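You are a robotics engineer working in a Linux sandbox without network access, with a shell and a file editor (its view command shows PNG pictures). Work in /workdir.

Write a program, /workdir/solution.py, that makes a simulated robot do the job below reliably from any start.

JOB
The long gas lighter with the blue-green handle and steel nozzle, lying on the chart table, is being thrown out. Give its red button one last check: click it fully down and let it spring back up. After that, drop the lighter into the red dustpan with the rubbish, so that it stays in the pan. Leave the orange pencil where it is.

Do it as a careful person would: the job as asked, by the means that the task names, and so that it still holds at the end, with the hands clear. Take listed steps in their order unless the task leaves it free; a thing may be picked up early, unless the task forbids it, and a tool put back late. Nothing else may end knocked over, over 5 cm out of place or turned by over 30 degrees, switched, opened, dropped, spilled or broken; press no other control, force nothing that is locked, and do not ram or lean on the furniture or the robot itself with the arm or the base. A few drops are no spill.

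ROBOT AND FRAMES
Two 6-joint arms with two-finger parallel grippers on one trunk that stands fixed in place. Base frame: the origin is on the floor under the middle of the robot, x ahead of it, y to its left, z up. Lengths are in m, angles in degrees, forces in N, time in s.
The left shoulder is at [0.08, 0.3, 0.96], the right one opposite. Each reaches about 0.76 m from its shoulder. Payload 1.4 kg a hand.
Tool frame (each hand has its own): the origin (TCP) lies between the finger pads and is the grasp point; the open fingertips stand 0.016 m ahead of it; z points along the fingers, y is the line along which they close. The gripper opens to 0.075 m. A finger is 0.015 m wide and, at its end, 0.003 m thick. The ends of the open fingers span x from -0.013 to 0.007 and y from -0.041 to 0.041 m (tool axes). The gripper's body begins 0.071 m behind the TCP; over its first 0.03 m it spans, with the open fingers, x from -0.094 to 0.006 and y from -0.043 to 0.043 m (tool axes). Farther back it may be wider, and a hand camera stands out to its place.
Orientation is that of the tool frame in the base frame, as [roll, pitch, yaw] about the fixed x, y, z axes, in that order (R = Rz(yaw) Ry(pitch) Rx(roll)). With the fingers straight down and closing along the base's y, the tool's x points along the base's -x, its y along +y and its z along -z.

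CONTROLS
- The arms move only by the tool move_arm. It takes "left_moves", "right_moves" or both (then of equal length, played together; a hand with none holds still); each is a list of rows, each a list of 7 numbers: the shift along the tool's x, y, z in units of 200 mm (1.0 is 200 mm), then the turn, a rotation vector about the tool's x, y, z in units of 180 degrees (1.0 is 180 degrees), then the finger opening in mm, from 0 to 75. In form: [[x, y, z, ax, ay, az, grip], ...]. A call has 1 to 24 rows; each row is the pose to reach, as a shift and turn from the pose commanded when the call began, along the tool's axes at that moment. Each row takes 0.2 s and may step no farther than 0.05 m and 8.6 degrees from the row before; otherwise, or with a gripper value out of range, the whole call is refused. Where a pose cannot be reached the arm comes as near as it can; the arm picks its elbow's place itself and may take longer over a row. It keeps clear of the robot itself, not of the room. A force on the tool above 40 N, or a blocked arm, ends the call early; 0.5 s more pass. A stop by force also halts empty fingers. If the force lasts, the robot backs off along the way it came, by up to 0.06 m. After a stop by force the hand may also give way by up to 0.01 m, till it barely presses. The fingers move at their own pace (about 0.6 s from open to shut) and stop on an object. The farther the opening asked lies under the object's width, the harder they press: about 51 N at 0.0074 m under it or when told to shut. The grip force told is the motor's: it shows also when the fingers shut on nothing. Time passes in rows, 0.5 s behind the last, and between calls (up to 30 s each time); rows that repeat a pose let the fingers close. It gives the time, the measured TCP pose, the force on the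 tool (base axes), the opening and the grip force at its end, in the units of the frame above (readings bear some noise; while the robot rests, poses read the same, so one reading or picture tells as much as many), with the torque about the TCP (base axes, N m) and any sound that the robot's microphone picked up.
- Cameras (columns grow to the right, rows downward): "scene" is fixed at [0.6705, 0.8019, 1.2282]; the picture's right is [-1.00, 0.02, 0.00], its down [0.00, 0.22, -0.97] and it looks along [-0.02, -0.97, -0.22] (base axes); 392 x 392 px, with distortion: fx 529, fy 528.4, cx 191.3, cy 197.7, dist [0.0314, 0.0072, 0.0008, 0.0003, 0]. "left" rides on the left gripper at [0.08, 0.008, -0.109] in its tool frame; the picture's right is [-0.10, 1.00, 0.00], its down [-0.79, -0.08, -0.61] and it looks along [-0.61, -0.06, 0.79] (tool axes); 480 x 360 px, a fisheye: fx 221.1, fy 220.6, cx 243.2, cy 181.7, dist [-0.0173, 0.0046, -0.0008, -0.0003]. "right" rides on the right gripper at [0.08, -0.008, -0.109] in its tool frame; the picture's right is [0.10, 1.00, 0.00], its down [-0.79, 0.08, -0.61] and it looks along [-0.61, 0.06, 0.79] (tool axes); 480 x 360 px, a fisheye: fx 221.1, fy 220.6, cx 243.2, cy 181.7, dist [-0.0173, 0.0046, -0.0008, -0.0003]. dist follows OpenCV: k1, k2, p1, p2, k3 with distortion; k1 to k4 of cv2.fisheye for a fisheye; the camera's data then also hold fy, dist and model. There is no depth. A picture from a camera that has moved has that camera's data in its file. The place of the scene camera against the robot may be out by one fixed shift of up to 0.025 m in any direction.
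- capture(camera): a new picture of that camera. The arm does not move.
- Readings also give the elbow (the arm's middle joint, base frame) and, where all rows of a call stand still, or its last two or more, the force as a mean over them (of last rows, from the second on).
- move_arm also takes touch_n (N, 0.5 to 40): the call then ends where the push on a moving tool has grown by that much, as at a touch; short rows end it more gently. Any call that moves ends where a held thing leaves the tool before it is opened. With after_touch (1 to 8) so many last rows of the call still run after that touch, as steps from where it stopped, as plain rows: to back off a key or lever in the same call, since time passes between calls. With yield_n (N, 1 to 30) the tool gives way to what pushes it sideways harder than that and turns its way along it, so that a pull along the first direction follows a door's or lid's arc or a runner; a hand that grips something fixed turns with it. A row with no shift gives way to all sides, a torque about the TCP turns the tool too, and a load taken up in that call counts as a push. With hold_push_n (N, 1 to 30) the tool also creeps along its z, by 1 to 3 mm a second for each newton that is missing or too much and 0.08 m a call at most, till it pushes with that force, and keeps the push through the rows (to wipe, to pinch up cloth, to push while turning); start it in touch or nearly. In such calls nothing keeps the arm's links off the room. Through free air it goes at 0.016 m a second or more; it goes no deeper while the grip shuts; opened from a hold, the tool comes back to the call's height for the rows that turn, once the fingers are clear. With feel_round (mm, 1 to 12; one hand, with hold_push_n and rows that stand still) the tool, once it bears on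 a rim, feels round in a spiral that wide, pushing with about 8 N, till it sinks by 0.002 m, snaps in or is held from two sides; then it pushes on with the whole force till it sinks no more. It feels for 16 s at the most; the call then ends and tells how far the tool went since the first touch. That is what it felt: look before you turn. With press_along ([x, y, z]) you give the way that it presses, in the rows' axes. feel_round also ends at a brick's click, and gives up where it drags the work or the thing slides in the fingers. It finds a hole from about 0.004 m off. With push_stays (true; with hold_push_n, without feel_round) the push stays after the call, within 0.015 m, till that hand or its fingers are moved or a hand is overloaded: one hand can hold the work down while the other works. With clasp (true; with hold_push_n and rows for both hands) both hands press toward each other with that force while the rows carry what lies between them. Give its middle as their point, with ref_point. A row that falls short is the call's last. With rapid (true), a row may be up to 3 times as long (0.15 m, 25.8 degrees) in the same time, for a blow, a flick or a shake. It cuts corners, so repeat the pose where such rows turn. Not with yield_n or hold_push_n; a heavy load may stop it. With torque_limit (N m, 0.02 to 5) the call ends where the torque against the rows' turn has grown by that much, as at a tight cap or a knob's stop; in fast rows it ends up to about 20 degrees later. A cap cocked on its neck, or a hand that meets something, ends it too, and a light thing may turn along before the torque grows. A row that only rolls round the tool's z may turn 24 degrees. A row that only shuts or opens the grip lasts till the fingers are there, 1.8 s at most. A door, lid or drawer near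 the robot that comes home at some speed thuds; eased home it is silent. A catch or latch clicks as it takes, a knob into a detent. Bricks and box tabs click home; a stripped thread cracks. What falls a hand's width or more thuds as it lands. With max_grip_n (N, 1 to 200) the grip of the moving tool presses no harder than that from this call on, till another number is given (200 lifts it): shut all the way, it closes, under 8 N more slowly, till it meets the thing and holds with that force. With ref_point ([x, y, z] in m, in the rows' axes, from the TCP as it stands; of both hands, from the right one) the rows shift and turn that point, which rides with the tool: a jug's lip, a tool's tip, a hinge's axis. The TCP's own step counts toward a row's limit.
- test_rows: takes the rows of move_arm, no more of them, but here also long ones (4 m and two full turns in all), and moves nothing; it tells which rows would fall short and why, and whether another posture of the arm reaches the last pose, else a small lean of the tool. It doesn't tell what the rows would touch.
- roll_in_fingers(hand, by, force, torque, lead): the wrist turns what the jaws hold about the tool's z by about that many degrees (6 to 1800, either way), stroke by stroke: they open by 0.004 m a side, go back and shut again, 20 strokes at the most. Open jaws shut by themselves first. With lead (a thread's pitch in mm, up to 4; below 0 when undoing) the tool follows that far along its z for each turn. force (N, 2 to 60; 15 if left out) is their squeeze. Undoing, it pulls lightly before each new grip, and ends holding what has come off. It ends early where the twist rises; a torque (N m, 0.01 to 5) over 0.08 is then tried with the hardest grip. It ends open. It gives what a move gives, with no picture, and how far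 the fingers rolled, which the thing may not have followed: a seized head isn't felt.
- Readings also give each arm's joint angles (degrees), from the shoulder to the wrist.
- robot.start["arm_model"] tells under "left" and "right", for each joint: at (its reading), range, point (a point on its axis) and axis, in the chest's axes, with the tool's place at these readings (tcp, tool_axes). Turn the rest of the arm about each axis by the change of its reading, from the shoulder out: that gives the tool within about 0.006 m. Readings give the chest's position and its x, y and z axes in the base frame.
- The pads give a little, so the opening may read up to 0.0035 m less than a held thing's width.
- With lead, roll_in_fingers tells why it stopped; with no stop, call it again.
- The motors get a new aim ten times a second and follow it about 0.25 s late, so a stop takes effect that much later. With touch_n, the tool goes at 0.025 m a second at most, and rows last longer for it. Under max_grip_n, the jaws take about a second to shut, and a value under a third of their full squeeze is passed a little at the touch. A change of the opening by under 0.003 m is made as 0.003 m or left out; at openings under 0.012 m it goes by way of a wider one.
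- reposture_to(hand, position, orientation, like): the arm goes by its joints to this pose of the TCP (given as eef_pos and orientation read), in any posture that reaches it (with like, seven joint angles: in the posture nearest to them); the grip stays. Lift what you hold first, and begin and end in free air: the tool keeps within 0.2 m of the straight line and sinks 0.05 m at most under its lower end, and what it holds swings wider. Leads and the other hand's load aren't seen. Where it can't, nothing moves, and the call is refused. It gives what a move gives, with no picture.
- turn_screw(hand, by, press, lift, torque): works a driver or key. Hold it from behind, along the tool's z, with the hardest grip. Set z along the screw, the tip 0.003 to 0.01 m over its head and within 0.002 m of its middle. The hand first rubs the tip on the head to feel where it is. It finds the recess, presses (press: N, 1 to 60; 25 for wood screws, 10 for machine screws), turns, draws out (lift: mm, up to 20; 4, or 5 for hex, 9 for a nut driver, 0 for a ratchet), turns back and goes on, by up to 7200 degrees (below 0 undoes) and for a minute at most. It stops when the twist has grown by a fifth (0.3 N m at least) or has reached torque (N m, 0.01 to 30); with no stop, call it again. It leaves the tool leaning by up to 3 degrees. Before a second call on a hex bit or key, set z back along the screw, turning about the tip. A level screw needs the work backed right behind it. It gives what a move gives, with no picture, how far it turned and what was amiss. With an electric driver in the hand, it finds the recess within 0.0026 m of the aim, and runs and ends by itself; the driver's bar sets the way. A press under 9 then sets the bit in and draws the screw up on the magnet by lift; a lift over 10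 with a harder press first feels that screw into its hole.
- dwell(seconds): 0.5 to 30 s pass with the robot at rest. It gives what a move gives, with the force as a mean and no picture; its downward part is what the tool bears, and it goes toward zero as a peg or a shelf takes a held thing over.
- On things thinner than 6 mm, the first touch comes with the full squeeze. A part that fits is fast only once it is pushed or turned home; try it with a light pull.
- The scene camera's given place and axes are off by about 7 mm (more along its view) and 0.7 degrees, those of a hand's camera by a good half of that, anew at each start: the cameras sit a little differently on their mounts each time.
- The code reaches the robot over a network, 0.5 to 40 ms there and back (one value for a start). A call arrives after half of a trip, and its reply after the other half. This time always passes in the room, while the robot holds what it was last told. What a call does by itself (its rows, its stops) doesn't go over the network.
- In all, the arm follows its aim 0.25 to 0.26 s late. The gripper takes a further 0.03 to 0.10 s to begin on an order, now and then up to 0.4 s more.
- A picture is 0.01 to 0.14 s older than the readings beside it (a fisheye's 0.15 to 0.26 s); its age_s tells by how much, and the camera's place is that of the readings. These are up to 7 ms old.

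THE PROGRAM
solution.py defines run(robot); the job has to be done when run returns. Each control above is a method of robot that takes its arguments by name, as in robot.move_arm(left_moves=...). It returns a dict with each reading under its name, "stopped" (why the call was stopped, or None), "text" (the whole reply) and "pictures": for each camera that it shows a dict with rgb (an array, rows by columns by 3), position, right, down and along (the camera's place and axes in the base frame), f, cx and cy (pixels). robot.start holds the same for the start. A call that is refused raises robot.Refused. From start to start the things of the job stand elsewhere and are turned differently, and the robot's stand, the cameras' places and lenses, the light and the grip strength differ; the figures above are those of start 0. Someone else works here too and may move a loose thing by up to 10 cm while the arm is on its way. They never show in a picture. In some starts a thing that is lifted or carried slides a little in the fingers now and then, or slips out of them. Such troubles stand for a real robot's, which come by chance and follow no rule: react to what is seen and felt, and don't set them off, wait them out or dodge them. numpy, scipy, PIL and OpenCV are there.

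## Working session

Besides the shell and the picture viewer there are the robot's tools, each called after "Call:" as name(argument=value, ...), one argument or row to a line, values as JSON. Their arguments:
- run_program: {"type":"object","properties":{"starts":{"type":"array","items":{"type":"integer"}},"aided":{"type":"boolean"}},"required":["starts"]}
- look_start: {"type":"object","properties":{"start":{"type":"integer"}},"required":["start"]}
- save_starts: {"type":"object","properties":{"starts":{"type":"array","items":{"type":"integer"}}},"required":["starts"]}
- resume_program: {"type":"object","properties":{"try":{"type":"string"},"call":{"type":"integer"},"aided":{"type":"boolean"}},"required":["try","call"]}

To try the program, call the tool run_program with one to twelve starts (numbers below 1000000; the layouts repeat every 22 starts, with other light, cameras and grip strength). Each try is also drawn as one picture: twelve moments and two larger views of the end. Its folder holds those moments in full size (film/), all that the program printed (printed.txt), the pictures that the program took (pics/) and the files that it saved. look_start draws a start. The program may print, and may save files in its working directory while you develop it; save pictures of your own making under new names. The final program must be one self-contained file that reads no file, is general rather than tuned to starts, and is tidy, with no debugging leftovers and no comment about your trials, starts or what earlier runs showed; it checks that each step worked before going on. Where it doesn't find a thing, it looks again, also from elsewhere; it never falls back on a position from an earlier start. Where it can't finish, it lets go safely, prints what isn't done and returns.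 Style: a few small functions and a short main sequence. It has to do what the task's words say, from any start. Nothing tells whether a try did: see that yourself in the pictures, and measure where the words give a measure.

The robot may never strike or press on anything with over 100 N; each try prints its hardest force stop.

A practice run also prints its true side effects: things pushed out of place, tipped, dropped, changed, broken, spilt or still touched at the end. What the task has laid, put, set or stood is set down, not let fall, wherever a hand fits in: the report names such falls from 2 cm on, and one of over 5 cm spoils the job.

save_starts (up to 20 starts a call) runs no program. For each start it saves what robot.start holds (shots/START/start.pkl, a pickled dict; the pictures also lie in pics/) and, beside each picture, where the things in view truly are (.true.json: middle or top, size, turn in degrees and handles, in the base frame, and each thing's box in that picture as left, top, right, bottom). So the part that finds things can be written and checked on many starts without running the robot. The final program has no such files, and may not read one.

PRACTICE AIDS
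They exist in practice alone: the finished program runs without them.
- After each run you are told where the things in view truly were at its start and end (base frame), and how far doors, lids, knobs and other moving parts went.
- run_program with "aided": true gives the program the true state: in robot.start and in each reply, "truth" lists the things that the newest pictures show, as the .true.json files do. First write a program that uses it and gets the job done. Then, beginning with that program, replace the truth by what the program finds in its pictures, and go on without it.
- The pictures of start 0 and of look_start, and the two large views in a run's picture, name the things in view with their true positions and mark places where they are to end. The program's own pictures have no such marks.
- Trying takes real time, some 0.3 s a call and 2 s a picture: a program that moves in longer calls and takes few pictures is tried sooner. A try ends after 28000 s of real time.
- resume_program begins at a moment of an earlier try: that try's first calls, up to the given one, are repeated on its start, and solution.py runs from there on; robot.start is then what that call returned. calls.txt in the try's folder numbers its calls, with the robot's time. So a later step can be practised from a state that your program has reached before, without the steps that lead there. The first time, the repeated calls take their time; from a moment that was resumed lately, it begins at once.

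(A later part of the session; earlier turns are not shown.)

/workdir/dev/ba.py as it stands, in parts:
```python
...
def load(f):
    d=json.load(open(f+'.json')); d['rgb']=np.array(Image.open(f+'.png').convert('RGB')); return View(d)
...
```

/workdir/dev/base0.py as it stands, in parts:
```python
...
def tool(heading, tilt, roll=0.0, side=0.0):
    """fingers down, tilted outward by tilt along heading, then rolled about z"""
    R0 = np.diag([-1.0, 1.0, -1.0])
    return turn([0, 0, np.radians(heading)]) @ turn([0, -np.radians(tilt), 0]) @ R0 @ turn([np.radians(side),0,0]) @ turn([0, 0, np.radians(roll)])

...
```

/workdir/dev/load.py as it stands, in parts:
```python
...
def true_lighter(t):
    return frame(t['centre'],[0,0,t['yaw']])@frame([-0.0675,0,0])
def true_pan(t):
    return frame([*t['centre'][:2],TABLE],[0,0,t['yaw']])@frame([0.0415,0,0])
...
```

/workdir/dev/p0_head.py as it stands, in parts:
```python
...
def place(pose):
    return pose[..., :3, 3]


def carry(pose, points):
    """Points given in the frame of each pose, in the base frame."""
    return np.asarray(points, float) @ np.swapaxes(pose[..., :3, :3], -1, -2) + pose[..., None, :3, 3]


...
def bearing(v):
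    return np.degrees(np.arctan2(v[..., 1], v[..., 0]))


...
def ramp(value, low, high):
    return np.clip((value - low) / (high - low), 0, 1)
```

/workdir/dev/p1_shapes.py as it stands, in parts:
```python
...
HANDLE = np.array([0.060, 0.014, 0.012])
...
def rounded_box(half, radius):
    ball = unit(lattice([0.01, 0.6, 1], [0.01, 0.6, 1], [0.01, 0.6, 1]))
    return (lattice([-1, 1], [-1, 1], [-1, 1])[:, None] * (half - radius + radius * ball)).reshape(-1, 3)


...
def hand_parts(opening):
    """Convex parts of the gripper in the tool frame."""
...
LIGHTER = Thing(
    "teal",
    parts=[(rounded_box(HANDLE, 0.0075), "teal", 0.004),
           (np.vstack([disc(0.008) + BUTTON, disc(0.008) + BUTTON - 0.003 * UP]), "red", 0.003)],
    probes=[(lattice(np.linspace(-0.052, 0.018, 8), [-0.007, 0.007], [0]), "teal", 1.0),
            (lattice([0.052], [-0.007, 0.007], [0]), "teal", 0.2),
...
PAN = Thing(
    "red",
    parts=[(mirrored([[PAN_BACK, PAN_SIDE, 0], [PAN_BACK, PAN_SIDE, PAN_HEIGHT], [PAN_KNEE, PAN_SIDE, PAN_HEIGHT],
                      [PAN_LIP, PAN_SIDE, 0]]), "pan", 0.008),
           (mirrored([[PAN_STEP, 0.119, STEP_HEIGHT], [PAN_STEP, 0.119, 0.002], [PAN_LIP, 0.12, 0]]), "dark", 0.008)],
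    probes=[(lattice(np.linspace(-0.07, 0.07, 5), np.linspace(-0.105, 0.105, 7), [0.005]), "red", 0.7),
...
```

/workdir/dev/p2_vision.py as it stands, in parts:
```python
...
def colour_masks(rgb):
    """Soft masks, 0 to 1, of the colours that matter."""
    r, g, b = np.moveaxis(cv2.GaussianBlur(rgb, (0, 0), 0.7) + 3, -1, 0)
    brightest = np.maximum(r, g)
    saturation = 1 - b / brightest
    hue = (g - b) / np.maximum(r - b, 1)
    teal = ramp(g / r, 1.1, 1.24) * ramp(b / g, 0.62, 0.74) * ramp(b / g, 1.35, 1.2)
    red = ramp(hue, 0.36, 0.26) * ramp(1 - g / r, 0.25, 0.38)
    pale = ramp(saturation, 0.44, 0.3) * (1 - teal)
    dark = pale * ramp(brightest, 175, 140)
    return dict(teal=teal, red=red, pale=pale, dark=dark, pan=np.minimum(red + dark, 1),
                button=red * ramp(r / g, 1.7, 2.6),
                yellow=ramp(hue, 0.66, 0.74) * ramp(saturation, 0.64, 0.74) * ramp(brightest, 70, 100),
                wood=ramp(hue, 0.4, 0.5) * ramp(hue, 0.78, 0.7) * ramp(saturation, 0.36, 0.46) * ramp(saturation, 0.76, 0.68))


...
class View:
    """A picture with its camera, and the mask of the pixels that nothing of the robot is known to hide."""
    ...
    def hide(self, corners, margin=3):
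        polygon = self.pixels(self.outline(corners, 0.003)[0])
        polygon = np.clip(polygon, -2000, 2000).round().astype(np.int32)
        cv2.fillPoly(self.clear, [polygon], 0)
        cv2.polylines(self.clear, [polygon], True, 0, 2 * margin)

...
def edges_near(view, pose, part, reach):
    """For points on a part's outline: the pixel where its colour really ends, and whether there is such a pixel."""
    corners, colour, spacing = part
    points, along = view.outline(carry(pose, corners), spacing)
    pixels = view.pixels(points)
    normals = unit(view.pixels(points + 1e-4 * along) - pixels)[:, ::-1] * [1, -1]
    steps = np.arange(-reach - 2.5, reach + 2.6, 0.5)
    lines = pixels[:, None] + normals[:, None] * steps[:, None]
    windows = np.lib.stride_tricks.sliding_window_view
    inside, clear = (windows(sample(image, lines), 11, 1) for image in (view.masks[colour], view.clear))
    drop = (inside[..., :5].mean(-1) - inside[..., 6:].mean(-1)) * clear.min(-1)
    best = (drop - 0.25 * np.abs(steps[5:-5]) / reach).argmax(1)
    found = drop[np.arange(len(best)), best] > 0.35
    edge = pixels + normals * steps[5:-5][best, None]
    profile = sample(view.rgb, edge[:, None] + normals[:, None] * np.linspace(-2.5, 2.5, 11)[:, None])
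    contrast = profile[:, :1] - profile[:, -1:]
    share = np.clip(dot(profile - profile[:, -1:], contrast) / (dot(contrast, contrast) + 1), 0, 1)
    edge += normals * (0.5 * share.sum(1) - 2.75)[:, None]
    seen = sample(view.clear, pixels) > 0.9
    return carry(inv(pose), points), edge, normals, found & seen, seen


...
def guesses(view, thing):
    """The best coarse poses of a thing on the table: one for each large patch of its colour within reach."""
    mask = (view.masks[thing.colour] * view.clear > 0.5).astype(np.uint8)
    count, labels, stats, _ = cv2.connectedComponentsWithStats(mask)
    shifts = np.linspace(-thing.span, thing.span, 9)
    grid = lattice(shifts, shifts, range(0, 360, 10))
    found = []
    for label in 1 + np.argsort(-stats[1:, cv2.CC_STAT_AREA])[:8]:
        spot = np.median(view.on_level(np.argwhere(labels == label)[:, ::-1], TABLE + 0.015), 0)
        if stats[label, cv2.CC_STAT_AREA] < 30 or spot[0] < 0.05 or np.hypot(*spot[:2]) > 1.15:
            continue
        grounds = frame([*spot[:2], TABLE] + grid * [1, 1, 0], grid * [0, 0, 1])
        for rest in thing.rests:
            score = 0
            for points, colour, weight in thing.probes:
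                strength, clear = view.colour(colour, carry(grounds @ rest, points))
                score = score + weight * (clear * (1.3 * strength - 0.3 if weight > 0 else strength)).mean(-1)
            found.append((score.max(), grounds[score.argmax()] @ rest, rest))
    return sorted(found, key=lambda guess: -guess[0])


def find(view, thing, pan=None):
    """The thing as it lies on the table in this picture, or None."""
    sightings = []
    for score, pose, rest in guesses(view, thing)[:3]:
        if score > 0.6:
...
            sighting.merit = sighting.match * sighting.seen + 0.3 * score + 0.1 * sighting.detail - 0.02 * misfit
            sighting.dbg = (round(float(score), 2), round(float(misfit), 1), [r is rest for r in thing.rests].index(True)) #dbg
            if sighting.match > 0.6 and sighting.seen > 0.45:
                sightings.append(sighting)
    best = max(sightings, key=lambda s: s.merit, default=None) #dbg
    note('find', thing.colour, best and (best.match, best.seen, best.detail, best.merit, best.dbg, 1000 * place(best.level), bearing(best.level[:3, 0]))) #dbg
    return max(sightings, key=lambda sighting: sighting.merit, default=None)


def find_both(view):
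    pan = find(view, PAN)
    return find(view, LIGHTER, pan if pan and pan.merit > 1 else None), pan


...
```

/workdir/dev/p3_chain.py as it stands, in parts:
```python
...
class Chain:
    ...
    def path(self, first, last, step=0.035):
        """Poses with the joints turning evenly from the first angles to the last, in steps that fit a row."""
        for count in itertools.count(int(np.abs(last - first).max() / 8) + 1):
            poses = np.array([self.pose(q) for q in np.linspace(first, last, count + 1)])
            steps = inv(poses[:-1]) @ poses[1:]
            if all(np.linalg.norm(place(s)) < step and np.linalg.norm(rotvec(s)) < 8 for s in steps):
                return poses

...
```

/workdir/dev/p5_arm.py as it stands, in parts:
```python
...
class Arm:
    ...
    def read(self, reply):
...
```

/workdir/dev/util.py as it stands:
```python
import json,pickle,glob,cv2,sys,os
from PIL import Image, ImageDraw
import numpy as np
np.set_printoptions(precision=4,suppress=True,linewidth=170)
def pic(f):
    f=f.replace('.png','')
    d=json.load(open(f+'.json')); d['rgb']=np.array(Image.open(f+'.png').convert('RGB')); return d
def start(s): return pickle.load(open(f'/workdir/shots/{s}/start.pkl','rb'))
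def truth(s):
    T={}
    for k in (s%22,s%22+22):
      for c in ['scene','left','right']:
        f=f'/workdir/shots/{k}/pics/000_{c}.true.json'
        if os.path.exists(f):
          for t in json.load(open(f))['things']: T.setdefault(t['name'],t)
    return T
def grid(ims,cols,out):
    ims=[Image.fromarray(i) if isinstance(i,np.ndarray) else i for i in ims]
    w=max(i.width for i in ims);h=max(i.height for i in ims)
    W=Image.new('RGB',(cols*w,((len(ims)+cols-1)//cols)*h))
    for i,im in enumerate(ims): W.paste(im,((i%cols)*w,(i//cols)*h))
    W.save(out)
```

View /tmp/z.png

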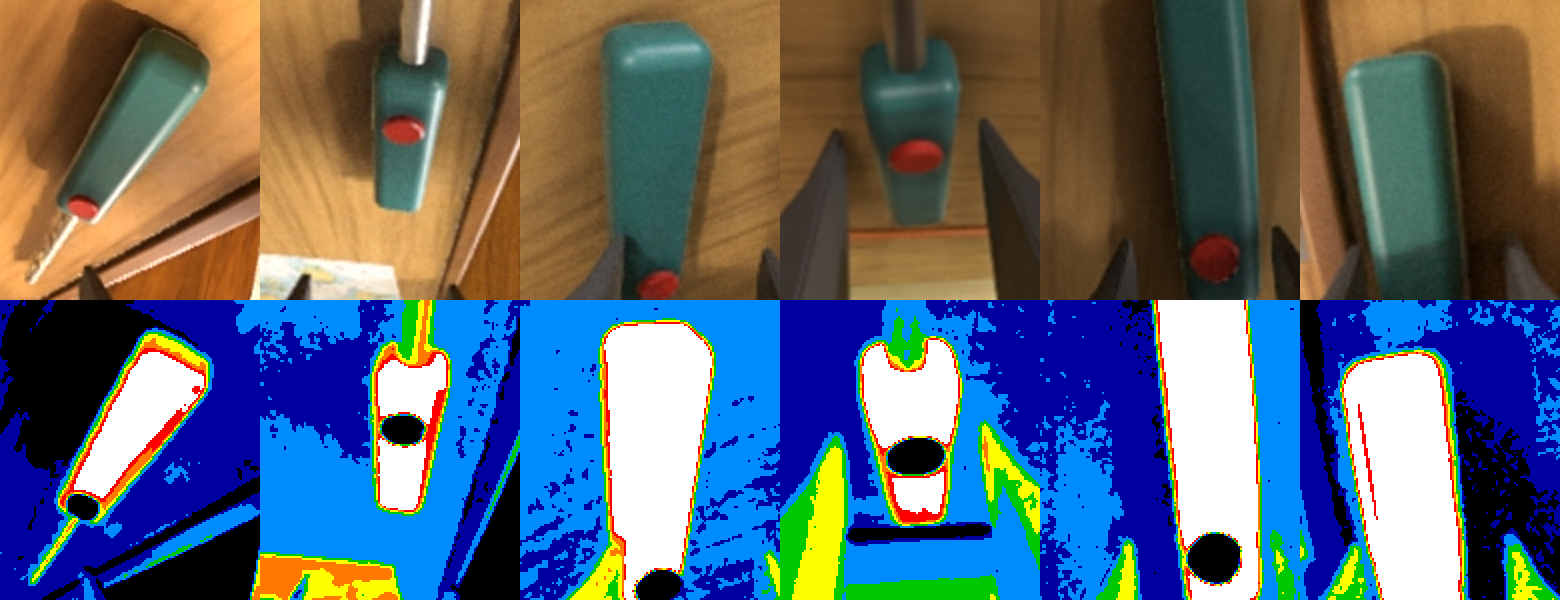

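```bash
cd /workdir/dev && python - <<'EOF'
s=open('p2_vision.py').read()
s=s.replace('''    return dict(teal=teal, red=red,''','''    return dict(teal=teal, handle=0.62 * ramp(g / r, 0.76, 0.92) + 0.38 * ramp(g / r, 1.02, 1.3), red=red,''')
s=s.replace("found = drop[np.arange(len(best)), best] > 0.35","found = drop[np.arange(len(best)), best] > 0.3")
s=s.replace('''            found.append((score.max(), grounds[score.argmax()] @ rest, rest))
''','''            turned = np.cos(np.radians(grid[:, 2] - grid[score.argmax(), 2])) < 0
            found += [(score[k], grounds[k] @ rest, rest) for k in (score.argmax(), (score * turned).argmax())]
''')
s=s.replace("guesses(view, thing)[:3]","guesses(view, thing)[:4]").replace("0.1 * sighting.detail","0.15 * sighting.detail")
open('p2_vision.py','w').write(s)
s=open('p1_shapes.py').read()
s=s.replace('(rounded_box(HANDLE, 0.0075), "teal", 0.004)','(rounded_box(HANDLE, 0.0075), "handle", 0.004)')
open('p1_shapes.py','w').write(s)
EOF
cat > bench.py <<'EOF'
# finds on logged views against the truth of the reply that followed
exec(open('load.py').read())
import multiprocessing as mp
def views_of(path):
    out=[]; T={}; L=pickle.load(open(path,'rb')); pend=[]
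    for e in L:
        if e[0]=='view':
            v=View(e[2]); v.pose,v.tool,v.width,v.name,v.fits,v.picture,v.notes=e[3],e[4],e[5],e[1],[],e[2],[]
            for part in hand_parts(v.width): v.hide(carry(v.tool,part))
            v.truth=dict(T); out.append(v); pend.append(v)
        if e[0]=='read':
            T.update({t['name']:t for t in e[2].get('truth',[])})
            for v in pend: v.truth=dict(T)
            pend=[]
        if e[0]=='fit': out[-1].fits.append((LIGHTER if e[1]=='teal' else PAN,e[2]))
        if e[0]=='note' and out: out[-1].notes.append(e[1])
    return out
def err(s,P):
    if not s: return '-'
    d=(place(s.level)-place(P))[:2]*1000; a=(bearing(s.level[:3,0])-bearing(P[:3,0])+180)%360-180
    return f'{np.hypot(*d):.0f}/{a:.0f} m{s.match:.2f} s{s.seen:.2f} d{s.detail:.1f} M{s.merit:.2f} r{s.dbg[2]}'
def one(path):
    o=[]; V=[(i,v) for i,v in enumerate(views_of(path)) if not v.fits and v.tool[2,3]>0.93 and v.width!=0.075 or (v.tool[2,3]>1.1 and v.width==.075)]
    for i,v in V[:int(os.environ.get('N',7))]:
        l,p=find_both(v); T=v.truth
        if 'long gas lighter' in T and 'dustpan' in T:
            o.append(f"{path.split('/')[-2]} {i} {v.name[0]} z{v.tool[2,3]:.2f} L {err(l,true_lighter(T['long gas lighter']))} | P {err(p,true_pan(T['dustpan']))}")
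    return '\n'.join(o)
if __name__=='__main__':
    with mp.Pool(2) as P: print('\n'.join(P.map(one,sorted(sum([glob.glob(f'/workdir/runs/{a}*/log.pkl') for a in sys.argv[1:]],[])))))
EOF
N=6 python bench.py 008_start2 008_start3 008_start5 008_start6
```

```text
008_start2 1 l z1.12 L 18/5 m0.95 s1.00 d1.0 M1.52 r0 | P 37/5 m0.87 s0.94 d0.9 M1.18 r0
008_start2 3 r z1.12 L 37/1 m0.90 s1.00 d0.9 M1.41 r0 | P 28/-2 m0.80 s0.95 d0.8 M1.13 r0
008_start2 4 l z1.01 L 13/5 m0.98 s1.00 d1.0 M1.56 r0 | P 32/4 m0.92 s0.68 d0.9 M0.99 r0
008_start2 9 r z0.99 L 11/-0 m0.88 s1.00 d0.9 M1.34 r0 | P -
008_start2 10 r z0.99 L 13/-1 m0.93 s0.85 d1.0 M1.31 r0 | P -
008_start2 11 l z0.98 L 6/5 m0.95 s1.00 d1.0 M1.51 r0 | P 26/5 m0.90 s0.85 d0.9 M1.17 r0
008_start3 1 l z1.12 L 7/-1 m0.92 s1.00 d1.0 M1.40 r0 | P -
008_start3 3 r z1.12 L 19/0 m0.95 s1.00 d1.0 M1.48 r0 | P -
008_start3 4 r z1.12 L 17/0 m0.95 s1.00 d1.0 M1.48 r0 | P -
008_start3 5 l z1.12 L 11/-2 m0.93 s1.00 d1.0 M1.42 r0 | P -
008_start3 6 r z1.12 L 25/-1 m0.95 s1.00 d1.0 M1.47 r0 | P -
008_start3 7 l z1.12 L 8/-1 m0.92 s1.00 d1.0 M1.39 r0 | P -
008_start5 0 l z0.98 L - | P -
008_start5 1 l z1.12 L - | P -
008_start5 3 r z1.12 L - | P -
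008_start5 4 l z1.12 L - | P -
008_start5 5 r z1.12 L - | P -
008_start5 6 l z1.12 L 16/-1 m0.93 s0.77 d0.7 M1.15 r0 | P 16/-1 m0.74 s0.99 d0.5 M1.04 r0
008_start6 1 l z1.12 L 10/0 m0.96 s1.00 d1.0 M1.54 r0 | P 12/0 m0.83 s0.80 d0.5 M0.95 r0
008_start6 3 r z1.12 L 20/3 m0.90 s1.00 d1.0 M1.42 r0 | P 9/3 m0.89 s0.96 d0.8 M1.28 r0
008_start6 4 l z1.01 L 8/-0 m1.00 s1.00 d1.0 M1.58 r0 | P 8/0 m0.87 s1.00 d0.8 M1.20 r0
008_start6 9 r z0.98 L 9/3 m0.93 s1.00 d0.9 M1.42 r0 | P -
008_start6 10 r z0.99 L 12/2 m0.99 s0.92 d1.0 M1.44 r0 | P -
008_start6 11 r z0.99 L 12/2 m1.00 s0.85 d1.0 M1.35 r0 | P -
```

```bash
cd /workdir/dev && ls -la && cat build.sh && cat p0_head.py p1_shapes.py p2_vision.py
```

```text
total 204
drwxr-xr-x 2 agent agent  4096 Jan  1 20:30 .
drwxr-xr-x 8 agent agent  4096 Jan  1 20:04 ..
-rw-r--r-- 1 agent agent  1699 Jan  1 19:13 ba.py
-rw-r--r-- 1 agent agent  2908 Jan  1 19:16 base0.py
-rw-r--r-- 1 agent agent  1705 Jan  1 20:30 bench.py
-rwxr-xr-x 1 agent agent   208 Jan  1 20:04 build.sh
-rw-r--r-- 1 agent agent  1735 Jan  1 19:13 cam.py
-rw-r--r-- 1 agent agent  1247 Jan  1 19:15 col.py
-rw-r--r-- 1 agent agent  1154 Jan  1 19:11 e1.py
-rw-r--r-- 1 agent agent  1531 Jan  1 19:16 e2.py
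-rw-r--r-- 1 agent agent  2642 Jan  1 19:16 kin.py
-rw-r--r-- 1 agent agent  1254 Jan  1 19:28 load.py
-rw-r--r-- 1 agent agent   901 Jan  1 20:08 lv.py
-rw-r--r-- 1 agent agent  2468 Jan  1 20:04 p0_head.py
-rw-r--r-- 1 agent agent  3707 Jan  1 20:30 p1_shapes.py
-rw-r--r-- 1 agent agent 11757 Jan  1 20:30 p2_vision.py
-rw-r--r-- 1 agent agent  4215 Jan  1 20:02 p3_chain.py
-rw-r--r-- 1 agent agent 10664 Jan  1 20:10 p4_plan.py
-rw-r--r-- 1 agent agent  4573 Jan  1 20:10 p5_arm.py
-rw-r--r-- 1 agent agent   445 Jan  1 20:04 p6_room.py
-rw-r--r-- 1 agent agent 11553 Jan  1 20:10 p7_job.py
-rw-r--r-- 1 agent agent   432 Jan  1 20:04 p9_debug.py
-rw-r--r-- 1 agent agent  1320 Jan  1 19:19 rect.py
-rw-r--r-- 1 agent agent   572 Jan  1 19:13 sheet.py
-rw-r--r-- 1 agent agent  1440 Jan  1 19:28 t1.py
-rw-r--r-- 1 agent agent  1391 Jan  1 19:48 t10.py
-rw-r--r-- 1 agent agent   400 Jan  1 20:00 t11.py
-rw-r--r-- 1 agent agent   617 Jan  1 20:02 t12.py
-rw-r--r-- 1 agent agent  1138 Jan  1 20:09 t13.py
-rw-r--r-- 1 agent agent   473 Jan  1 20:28 t14.py
-rw-r--r-- 1 agent agent   867 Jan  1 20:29 t15.py
-rw-r--r-- 1 agent agent   671 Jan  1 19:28 t2.py
-rw-r--r-- 1 agent agent  1921 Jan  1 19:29 t3.py
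-rw-r--r-- 1 agent agent   809 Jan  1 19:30 t4.py
-rw-r--r-- 1 agent agent  1497 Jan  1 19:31 t5.py
-rw-r--r-- 1 agent agent   721 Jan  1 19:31 t6.py
-rw-r--r-- 1 agent agent  1413 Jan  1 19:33 t7.py
-rw-r--r-- 1 agent agent   707 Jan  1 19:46 t8.py
-rw-r--r-- 1 agent agent   434 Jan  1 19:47 t9.py
-rw-r--r-- 1 agent agent   936 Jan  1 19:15 util.py
-rw-r--r-- 1 agent agent  2612 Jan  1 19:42 x1.py
-rw-r--r-- 1 agent agent  1927 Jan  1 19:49 x2.py
-rw-r--r-- 1 agent agent   586 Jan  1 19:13 zoom.py
#!/bin/bash
cd /workdir/dev
if [ "$1" = final ]; then cat p[0-8]_*.py | grep -v '#dbg$' > ../solution.py; else cat p[0-9]_*.py > ../solution.py; fi
python -m py_compile ../solution.py && wc -l ../solution.py
"""Click the gas lighter's button once, then put the lighter into the dustpan.

Things are found by fitting their outlines to camera pictures. Poses are 4 x 4 matrices in the base frame.
"""
import functools
import itertools

import cv2
import numpy as np
from scipy.optimize import least_squares
from scipy.spatial.transform import Rotation

TABLE = 0.88
UP = np.array([0.0, 0.0, 1.0])


LOG = [] #dbg
def fmt(x): #dbg
    if isinstance(x, (tuple, list)): return '(' + ' '.join(map(fmt, x)) + ')' #dbg
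    if isinstance(x, np.ndarray): return np.array2string(x, precision=1, suppress_small=True, max_line_width=200) #dbg
    return f'{x:.2f}' if isinstance(x, (float, np.floating)) else str(x) #dbg
def note(*a): LOG.append(('note', ' '.join(map(fmt, a)))) #dbg
class Trouble(Exception):
    """A step could not be done."""


# ---------------------------------------------------------------- geometry

def unit(v):
    return v / np.maximum(np.linalg.norm(v, axis=-1, keepdims=True), 1e-12)


def dot(a, b):
    return (a * b).sum(-1)


def frame(position=(0, 0, 0), turn=(0, 0, 0)):
    """Poses from positions and rotation vectors in degrees."""
    position, turn = np.broadcast_arrays(np.asarray(position, float), np.asarray(turn, float))
    pose = np.zeros(position.shape[:-1] + (4, 4))
    pose[..., :3, :3] = Rotation.from_rotvec(np.radians(turn).reshape(-1, 3)).as_matrix().reshape(pose[..., :3, :3].shape)
    pose[..., :3, 3] = position
    pose[..., 3, 3] = 1
    return pose


def about(axis, degrees):
    return frame(turn=np.multiply.outer(degrees, np.eye(3)["xyz".index(axis)]))


def inv(pose):
    return np.linalg.inv(pose)


def place(pose):
    return pose[..., :3, 3]


def carry(pose, points):
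    """Points given in the frame of each pose, in the base frame."""
    return np.asarray(points, float) @ np.swapaxes(pose[..., :3, :3], -1, -2) + pose[..., None, :3, 3]


def raised(pose, height):
    return frame(np.multiply.outer(height, UP)) @ pose


def rotvec(pose):
    return np.degrees(Rotation.from_matrix(pose[:3, :3]).as_rotvec())


def alike(pose, other, shift, turn):
    change = inv(pose) @ other
    return np.linalg.norm(place(change)) < shift and np.linalg.norm(rotvec(change)) < turn


def bearing(v):
    return np.degrees(np.arctan2(v[..., 1], v[..., 0]))


def lattice(*axes):
    return np.array(list(itertools.product(*axes)), float)


def ramp(value, low, high):
    return np.clip((value - low) / (high - low), 0, 1)


# ---------------------------------------------------------------- shapes

# The lighter's frame: origin in the middle of the handle, x towards the nozzle, z through the button.
HANDLE = np.array([0.060, 0.014, 0.012])
BUTTON = np.array([0.035, 0.0, 0.019])
NOZZLE_END = 0.195
# The pan's frame: origin on the table under the middle of the floor, x towards the lip.
PAN_BACK, PAN_KNEE, PAN_STEP, PAN_LIP, PAN_GRIP = -0.086, -0.037, 0.087, 0.130, -0.213
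PAN_SIDE, PAN_HEIGHT, STEP_HEIGHT = 0.1225, 0.047, 0.009
FINGERTIP = np.array([0.001, 0.0, 0.016])


def rounded_box(half, radius):
    ball = unit(lattice([0.01, 0.6, 1], [0.01, 0.6, 1], [0.01, 0.6, 1]))
    return (lattice([-1, 1], [-1, 1], [-1, 1])[:, None] * (half - radius + radius * ball)).reshape(-1, 3)


def disc(radius, count=16):
    angles = np.linspace(0, 2 * np.pi, count, endpoint=False)
    return radius * np.stack([np.cos(angles), np.sin(angles), 0 * angles], -1)


def mirrored(points):
    return np.vstack([points, np.multiply(points, [1, -1, 1])])


def hand_parts(opening):
    """Convex parts of the gripper in the tool frame."""
    blade = np.array([[0.007, 0.003, 0.016], [-0.005, 0.003, 0.016], [0.007, 0.022, -0.05], [-0.06, 0.022, -0.04],
                      [0.007, 0.022, -0.07], [-0.06, 0.022, -0.07]])
    root = lattice([-0.094, -0.045], [0.022], [-0.04, -0.07])
    fingers = [(np.vstack([part, part * [1, 0, 1]]) + [0, opening / 2, 0]) * [1, side, 1]
               for part in (blade, root) for side in (1, -1)]
    body = lattice([-0.094, 0.007], [-0.045, 0.045], [-0.06, -0.09])
    barrel = np.vstack([disc(0.03, 8) + [-0.044, 0, z] for z in (-0.09, -0.15, -0.2)])
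    return fingers + [body, barrel]


class Thing:
    """What a thing looks like: convex parts with their colours, and weighted probes for a coarse search."""

    def __init__(self, colour, parts, probes, rests, span):
        self.colour, self.parts, self.rests, self.span = colour, parts, rests, span
        self.probes = [(np.array(points, float), colour, weight) for points, colour, weight in probes]


LIGHTER = Thing(
    "teal",
    parts=[(rounded_box(HANDLE, 0.0075), "handle", 0.004),
           (np.vstack([disc(0.008) + BUTTON, disc(0.008) + BUTTON - 0.003 * UP]), "red", 0.003)],
    probes=[(lattice(np.linspace(-0.052, 0.018, 8), [-0.007, 0.007], [0]), "teal", 1.0),
            (lattice([0.052], [-0.007, 0.007], [0]), "teal", 0.2),
            (disc(0.003, 4) + BUTTON - 0.002 * UP, "button", 0.3),
            (lattice(np.linspace(0.08, 0.18, 6), [0], [0]), "pale", 0.1),
            (lattice([-0.05, -0.02, 0.02, 0.05], [-0.03, 0.03], [-0.01]), "teal", -0.6),
            (lattice([-0.08, 0.08], [0], [0]), "teal", -0.4)],
    rests=[frame([0, 0, HANDLE[2]])] + [frame([0, 0, HANDLE[1]], [roll, 0, 0]) for roll in (90, -90)],
    span=0.03)

PAN = Thing(
    "red",
    parts=[(mirrored([[PAN_BACK, PAN_SIDE, 0], [PAN_BACK, PAN_SIDE, PAN_HEIGHT], [PAN_KNEE, PAN_SIDE, PAN_HEIGHT],
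                      [PAN_LIP, PAN_SIDE, 0]]), "pan", 0.008),
           (mirrored([[PAN_STEP, 0.119, STEP_HEIGHT], [PAN_STEP, 0.119, 0.002], [PAN_LIP, 0.12, 0]]), "dark", 0.008)],
    probes=[(lattice(np.linspace(-0.07, 0.07, 5), np.linspace(-0.105, 0.105, 7), [0.005]), "red", 0.7),
            (lattice(np.linspace(-0.195, -0.105, 5), [0], [0.047]), "red", 0.15),
            (lattice([0.1, 0.118], np.linspace(-0.1, 0.1, 6), [0.004]), "dark", 0.45),
            (lattice([0.1, 0.118, 0.15], np.linspace(-0.1, 0.1, 6), [0.004]), "red", -0.4),
            (lattice([-0.06, 0, 0.06], [-0.15, 0.15], [0.025]), "red", -0.3),
            (lattice([-0.12], [-0.1, -0.05, 0.05, 0.1], [0.04]), "red", -0.3)],
    rests=[frame()],
    span=0.09)


# ---------------------------------------------------------------- seeing

def colour_masks(rgb):
    """Soft masks, 0 to 1, of the colours that matter."""
    r, g, b = np.moveaxis(cv2.GaussianBlur(rgb, (0, 0), 0.7) + 3, -1, 0)
    brightest = np.maximum(r, g)
    saturation = 1 - b / brightest
    hue = (g - b) / np.maximum(r - b, 1)
    teal = ramp(g / r, 1.1, 1.24) * ramp(b / g, 0.62, 0.74) * ramp(b / g, 1.35, 1.2)
    red = ramp(hue, 0.36, 0.26) * ramp(1 - g / r, 0.25, 0.38)
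    pale = ramp(saturation, 0.44, 0.3) * (1 - teal)
    dark = pale * ramp(brightest, 175, 140)
    return dict(teal=teal, handle=0.62 * ramp(g / r, 0.76, 0.92) + 0.38 * ramp(g / r, 1.02, 1.3), red=red, pale=pale, dark=dark, pan=np.minimum(red + dark, 1),
                button=red * ramp(r / g, 1.7, 2.6),
                yellow=ramp(hue, 0.66, 0.74) * ramp(saturation, 0.64, 0.74) * ramp(brightest, 70, 100),
                wood=ramp(hue, 0.4, 0.5) * ramp(hue, 0.78, 0.7) * ramp(saturation, 0.36, 0.46) * ramp(saturation, 0.76, 0.68))


def sample(image, pixels):
    flat = np.clip(pixels, -9, 9999).reshape(-1, 2).astype(np.float32)
    rows = np.resize(flat, (len(flat) // 1000 + 1, 1000, 2))
    values = cv2.remap(image, rows, None, cv2.INTER_LINEAR).reshape((-1,) + image.shape[2:])
    return values[:len(flat)].reshape(pixels.shape[:-1] + image.shape[2:])


class View:
    """A picture with its camera, and the mask of the pixels that nothing of the robot is known to hide."""

    def __init__(self, picture):
        self.rgb = np.asarray(picture["rgb"], np.float32)
        self.masks = colour_masks(self.rgb)
        axes = Rotation.from_matrix(np.array([picture[k] for k in ("right", "down", "along")]).T)
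        self.pose = frame(picture["position"], np.degrees(axes.as_rotvec()))
        self.focal = np.array([picture["f"], picture.get("fy", picture["f"])])
        self.centre = np.array([picture["cx"], picture["cy"]])
        self.fisheye = picture.get("model") == "fisheye"
        self.bend = [*np.array(picture.get("dist", np.zeros(4)))[3 if self.fisheye else 1::-1], 1]
        lit = cv2.blur(self.rgb.max(-1), (3, 3)) > 8 if self.fisheye else np.ones(self.rgb.shape[:2])
        self.clear = cv2.erode(lit.astype(np.float32), np.ones((5, 5)), borderValue=0)

    def pixels(self, points):
        v = (points - place(self.pose)) @ self.pose[:3, :3]
        r = np.maximum(np.hypot(v[..., 0], v[..., 1]), 1e-9)
        t = np.arctan2(r, v[..., 2]) if self.fisheye else r / np.maximum(v[..., 2], 1e-6)
        return v[..., :2] * (t * np.polyval(self.bend, np.minimum(t * t, 2)) / r)[..., None] * self.focal + self.centre

    def rays(self, pixels):
        d = (pixels - self.centre) / self.focal
        t = s = np.maximum(np.linalg.norm(d, axis=-1), 1e-9)
        for _ in range(4):
            t = s / np.polyval(self.bend, t * t)
        t = t if self.fisheye else np.arctan(t)
        return np.concatenate([d * (np.sin(t) / s)[..., None], np.cos(t)[..., None]], -1) @ self.pose[:3, :3].T

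    def on_level(self, pixels, height):
        rays = self.rays(pixels)
        return place(self.pose) + rays * ((height - self.pose[2, 3]) / np.minimum(rays[..., 2:], -1e-3))

    def outline(self, corners, spacing):
        """Points round the silhouette of a convex body, and the direction of the edge at each."""
        rays = unit(corners - place(self.pose))
        middle = unit(rays.mean(0))
        across = unit(np.cross(middle, self.pose[:3, 0] + 0.3 * self.pose[:3, 1]))
        flat = rays @ np.stack([across, np.cross(middle, across)], -1) / np.maximum(rays @ middle, 0.02)[:, None]
        ring = corners[cv2.convexHull((1000 * flat).astype(np.float32), returnPoints=False).ravel()]
        edges = np.roll(ring, -1, 0) - ring
        ends = np.cumsum(np.linalg.norm(edges, axis=1))
        steps = np.arange(spacing / 2, ends[-1], spacing)
        which = np.searchsorted(ends, steps)
        along = unit(edges[which])
        return ring[which] + edges[which] - along * (ends[which] - steps)[:, None], along

    def hide(self, corners, margin=3):
        polygon = self.pixels(self.outline(corners, 0.003)[0])
        polygon = np.clip(polygon, -2000, 2000).round().astype(np.int32)
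        cv2.fillPoly(self.clear, [polygon], 0)
        cv2.polylines(self.clear, [polygon], True, 0, 2 * margin)

    def colour(self, name, points):
        """The colour's strength at points in space, and whether they are in view."""
        pixels = self.pixels(points)
        return sample(self.masks[name], pixels), sample(self.clear, pixels)


def edges_near(view, pose, part, reach):
    """For points on a part's outline: the pixel where its colour really ends, and whether there is such a pixel."""
    corners, colour, spacing = part
    points, along = view.outline(carry(pose, corners), spacing)
    pixels = view.pixels(points)
    normals = unit(view.pixels(points + 1e-4 * along) - pixels)[:, ::-1] * [1, -1]
    steps = np.arange(-reach - 2.5, reach + 2.6, 0.5)
    lines = pixels[:, None] + normals[:, None] * steps[:, None]
    windows = np.lib.stride_tricks.sliding_window_view
    inside, clear = (windows(sample(image, lines), 11, 1) for image in (view.masks[colour], view.clear))
    drop = (inside[..., :5].mean(-1) - inside[..., 6:].mean(-1)) * clear.min(-1)
    best = (drop - 0.25 * np.abs(steps[5:-5]) / reach).argmax(1)
    found = drop[np.arange(len(best)), best] > 0.3
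    edge = pixels + normals * steps[5:-5][best, None]
    profile = sample(view.rgb, edge[:, None] + normals[:, None] * np.linspace(-2.5, 2.5, 11)[:, None])
    contrast = profile[:, :1] - profile[:, -1:]
    share = np.clip(dot(profile - profile[:, -1:], contrast) / (dot(contrast, contrast) + 1), 0, 1)
    edge += normals * (0.5 * share.sum(1) - 2.75)[:, None]
    seen = sample(view.clear, pixels) > 0.9
    return carry(inv(pose), points), edge, normals, found & seen, seen


class Sighting:
    """A thing's pose fitted to one picture; `doubt` gives the weighted misfit to what is known beforehand."""

    def __init__(self, view, thing, pose, doubt):
        self.view, self.pose = view, pose
        scale = view.focal[0] / np.linalg.norm(place(pose) - place(view.pose))
        for reach in np.maximum(scale * thing.span * np.array([0.3, 0.25, 0.15, 0.08, 0, 0]), 2.5):
            per_part = [edges_near(view, self.pose, part, reach) for part in thing.parts]
            points, edge, normals, found, seen = (np.concatenate(column) for column in zip(*per_part))

            def miss(step):
                return dot(view.pixels(carry(self.moved(step), points)) - edge, normals)

            def cost(step):
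                error = miss(step)[found]
                return np.r_[0.7 * error / (1 + (error / (0.35 * reach)) ** 2) ** 0.35, doubt(self.moved(step))]

            step = least_squares(cost, np.zeros(6), max_nfev=12).x
            good = found & (np.abs(miss(step)) < 1.3)
            self.pose = self.moved(step)
        self.seen = seen.mean()
        self.match = good.sum() / max(seen.sum(), 1)
        self.detail = good[len(per_part[0][0]):].mean()

    def moved(self, step):
        return self.pose @ frame(step[:3] / 1000, step[3:])


def lying(view, rest, pan):
    """The misfit of a pose to a thing that lies level with the pan, or else with the table as the camera has it."""
    def doubt(pose):
        ground = pose @ inv(rest)
        if pan:
            ground = inv(pan.pose) @ ground
            return np.r_[np.degrees(ground[:2, 2]) / 2, (ground[2, 3] - 0.001) / 0.003]
        height = carry(inv(ground), [place(view.pose)])[0, 2]
        return np.r_[np.degrees(ground[:2, 2]) / 3, (height - view.pose[2, 3] + TABLE) / 0.008]
    return doubt


def levelled(pose, rest):
    return frame([*pose[:2, 3], TABLE], [0, 0, bearing(pose[:3, 0])]) @ rest


def guesses(view, thing):
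    """The best coarse poses of a thing on the table: one for each large patch of its colour within reach."""
    mask = (view.masks[thing.colour] * view.clear > 0.5).astype(np.uint8)
    count, labels, stats, _ = cv2.connectedComponentsWithStats(mask)
    shifts = np.linspace(-thing.span, thing.span, 9)
    grid = lattice(shifts, shifts, range(0, 360, 10))
    found = []
    for label in 1 + np.argsort(-stats[1:, cv2.CC_STAT_AREA])[:8]:
        spot = np.median(view.on_level(np.argwhere(labels == label)[:, ::-1], TABLE + 0.015), 0)
        if stats[label, cv2.CC_STAT_AREA] < 30 or spot[0] < 0.05 or np.hypot(*spot[:2]) > 1.15:
            continue
        grounds = frame([*spot[:2], TABLE] + grid * [1, 1, 0], grid * [0, 0, 1])
        for rest in thing.rests:
            score = 0
            for points, colour, weight in thing.probes:
                strength, clear = view.colour(colour, carry(grounds @ rest, points))
                score = score + weight * (clear * (1.3 * strength - 0.3 if weight > 0 else strength)).mean(-1)
            turned = np.cos(np.radians(grid[:, 2] - grid[score.argmax(), 2])) < 0
            found += [(score[k], grounds[k] @ rest, rest) for k in (score.argmax(), (score * turned).argmax())]
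    return sorted(found, key=lambda guess: -guess[0])


def find(view, thing, pan=None):
    """The thing as it lies on the table in this picture, or None."""
    sightings = []
    for score, pose, rest in guesses(view, thing)[:4]:
        if score > 0.6:
            sighting = Sighting(view, thing, pose, lying(view, rest, pan))
            sighting.level = levelled(sighting.pose, rest)
            misfit = np.linalg.norm(lying(view, rest, pan)(sighting.pose))
            sighting.merit = sighting.match * sighting.seen + 0.3 * score + 0.15 * sighting.detail - 0.02 * misfit
            sighting.dbg = (round(float(score), 2), round(float(misfit), 1), [r is rest for r in thing.rests].index(True)) #dbg
            if sighting.match > 0.6 and sighting.seen > 0.45:
                sightings.append(sighting)
    best = max(sightings, key=lambda s: s.merit, default=None) #dbg
    note('find', thing.colour, best and (best.match, best.seen, best.detail, best.merit, best.dbg, 1000 * place(best.level), bearing(best.level[:3, 0]))) #dbg
    return max(sightings, key=lambda sighting: sighting.merit, default=None)


def find_both(view):
    pan = find(view, PAN)
    return find(view, LIGHTER, pan if pan and pan.merit > 1 else None), pan


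def track(view, thing, pose, shift=0.008, turn=3.0):
    """The thing near a known pose, or None."""
    def doubt(other):
        change = inv(pose) @ other
        return np.r_[place(change) / shift, rotvec(change) / turn]

    sighting = Sighting(view, thing, pose, doubt)
    note('track', thing.colour, sighting.match, sighting.seen, sighting.detail, 1000 * place(inv(pose) @ sighting.pose), rotvec(inv(pose) @ sighting.pose)) #dbg
    LOG.append(('fit', thing.colour, sighting.pose)) #dbg
    return sighting if sighting.match > 0.6 and sighting.seen > 0.2 else None


def fingertips(views, expected_pixels):
    """Pixels of the two open fingertips: the top of what is colourless in all the pictures."""
    chroma = np.max([np.ptp(view.rgb, axis=-1) for view in views], 0)
    tips = []
    for expected in expected_pixels:
        left, top = np.round(expected - [22, 22]).astype(int)
        window = cv2.resize(cv2.GaussianBlur(chroma[top:top + 60, left:left + 45], (0, 0), 0.6), None, fx=4, fy=4)
        level = np.percentile(window, [8, 60]) @ [0.55, 0.45]
        _, labels, stats, _ = cv2.connectedComponentsWithStats((window < level).astype(np.uint8))
        finger = np.argwhere(labels == 1 + stats[1:, cv2.CC_STAT_AREA].argmax())
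        apex = finger[finger[:, 0] <= finger[:, 0].min() + 8]
        tips.append([left + (apex[:, 1].mean() - 1.5) / 4, top + (apex[:, 0].min() - 2) / 4])
    return np.array(tips)
```

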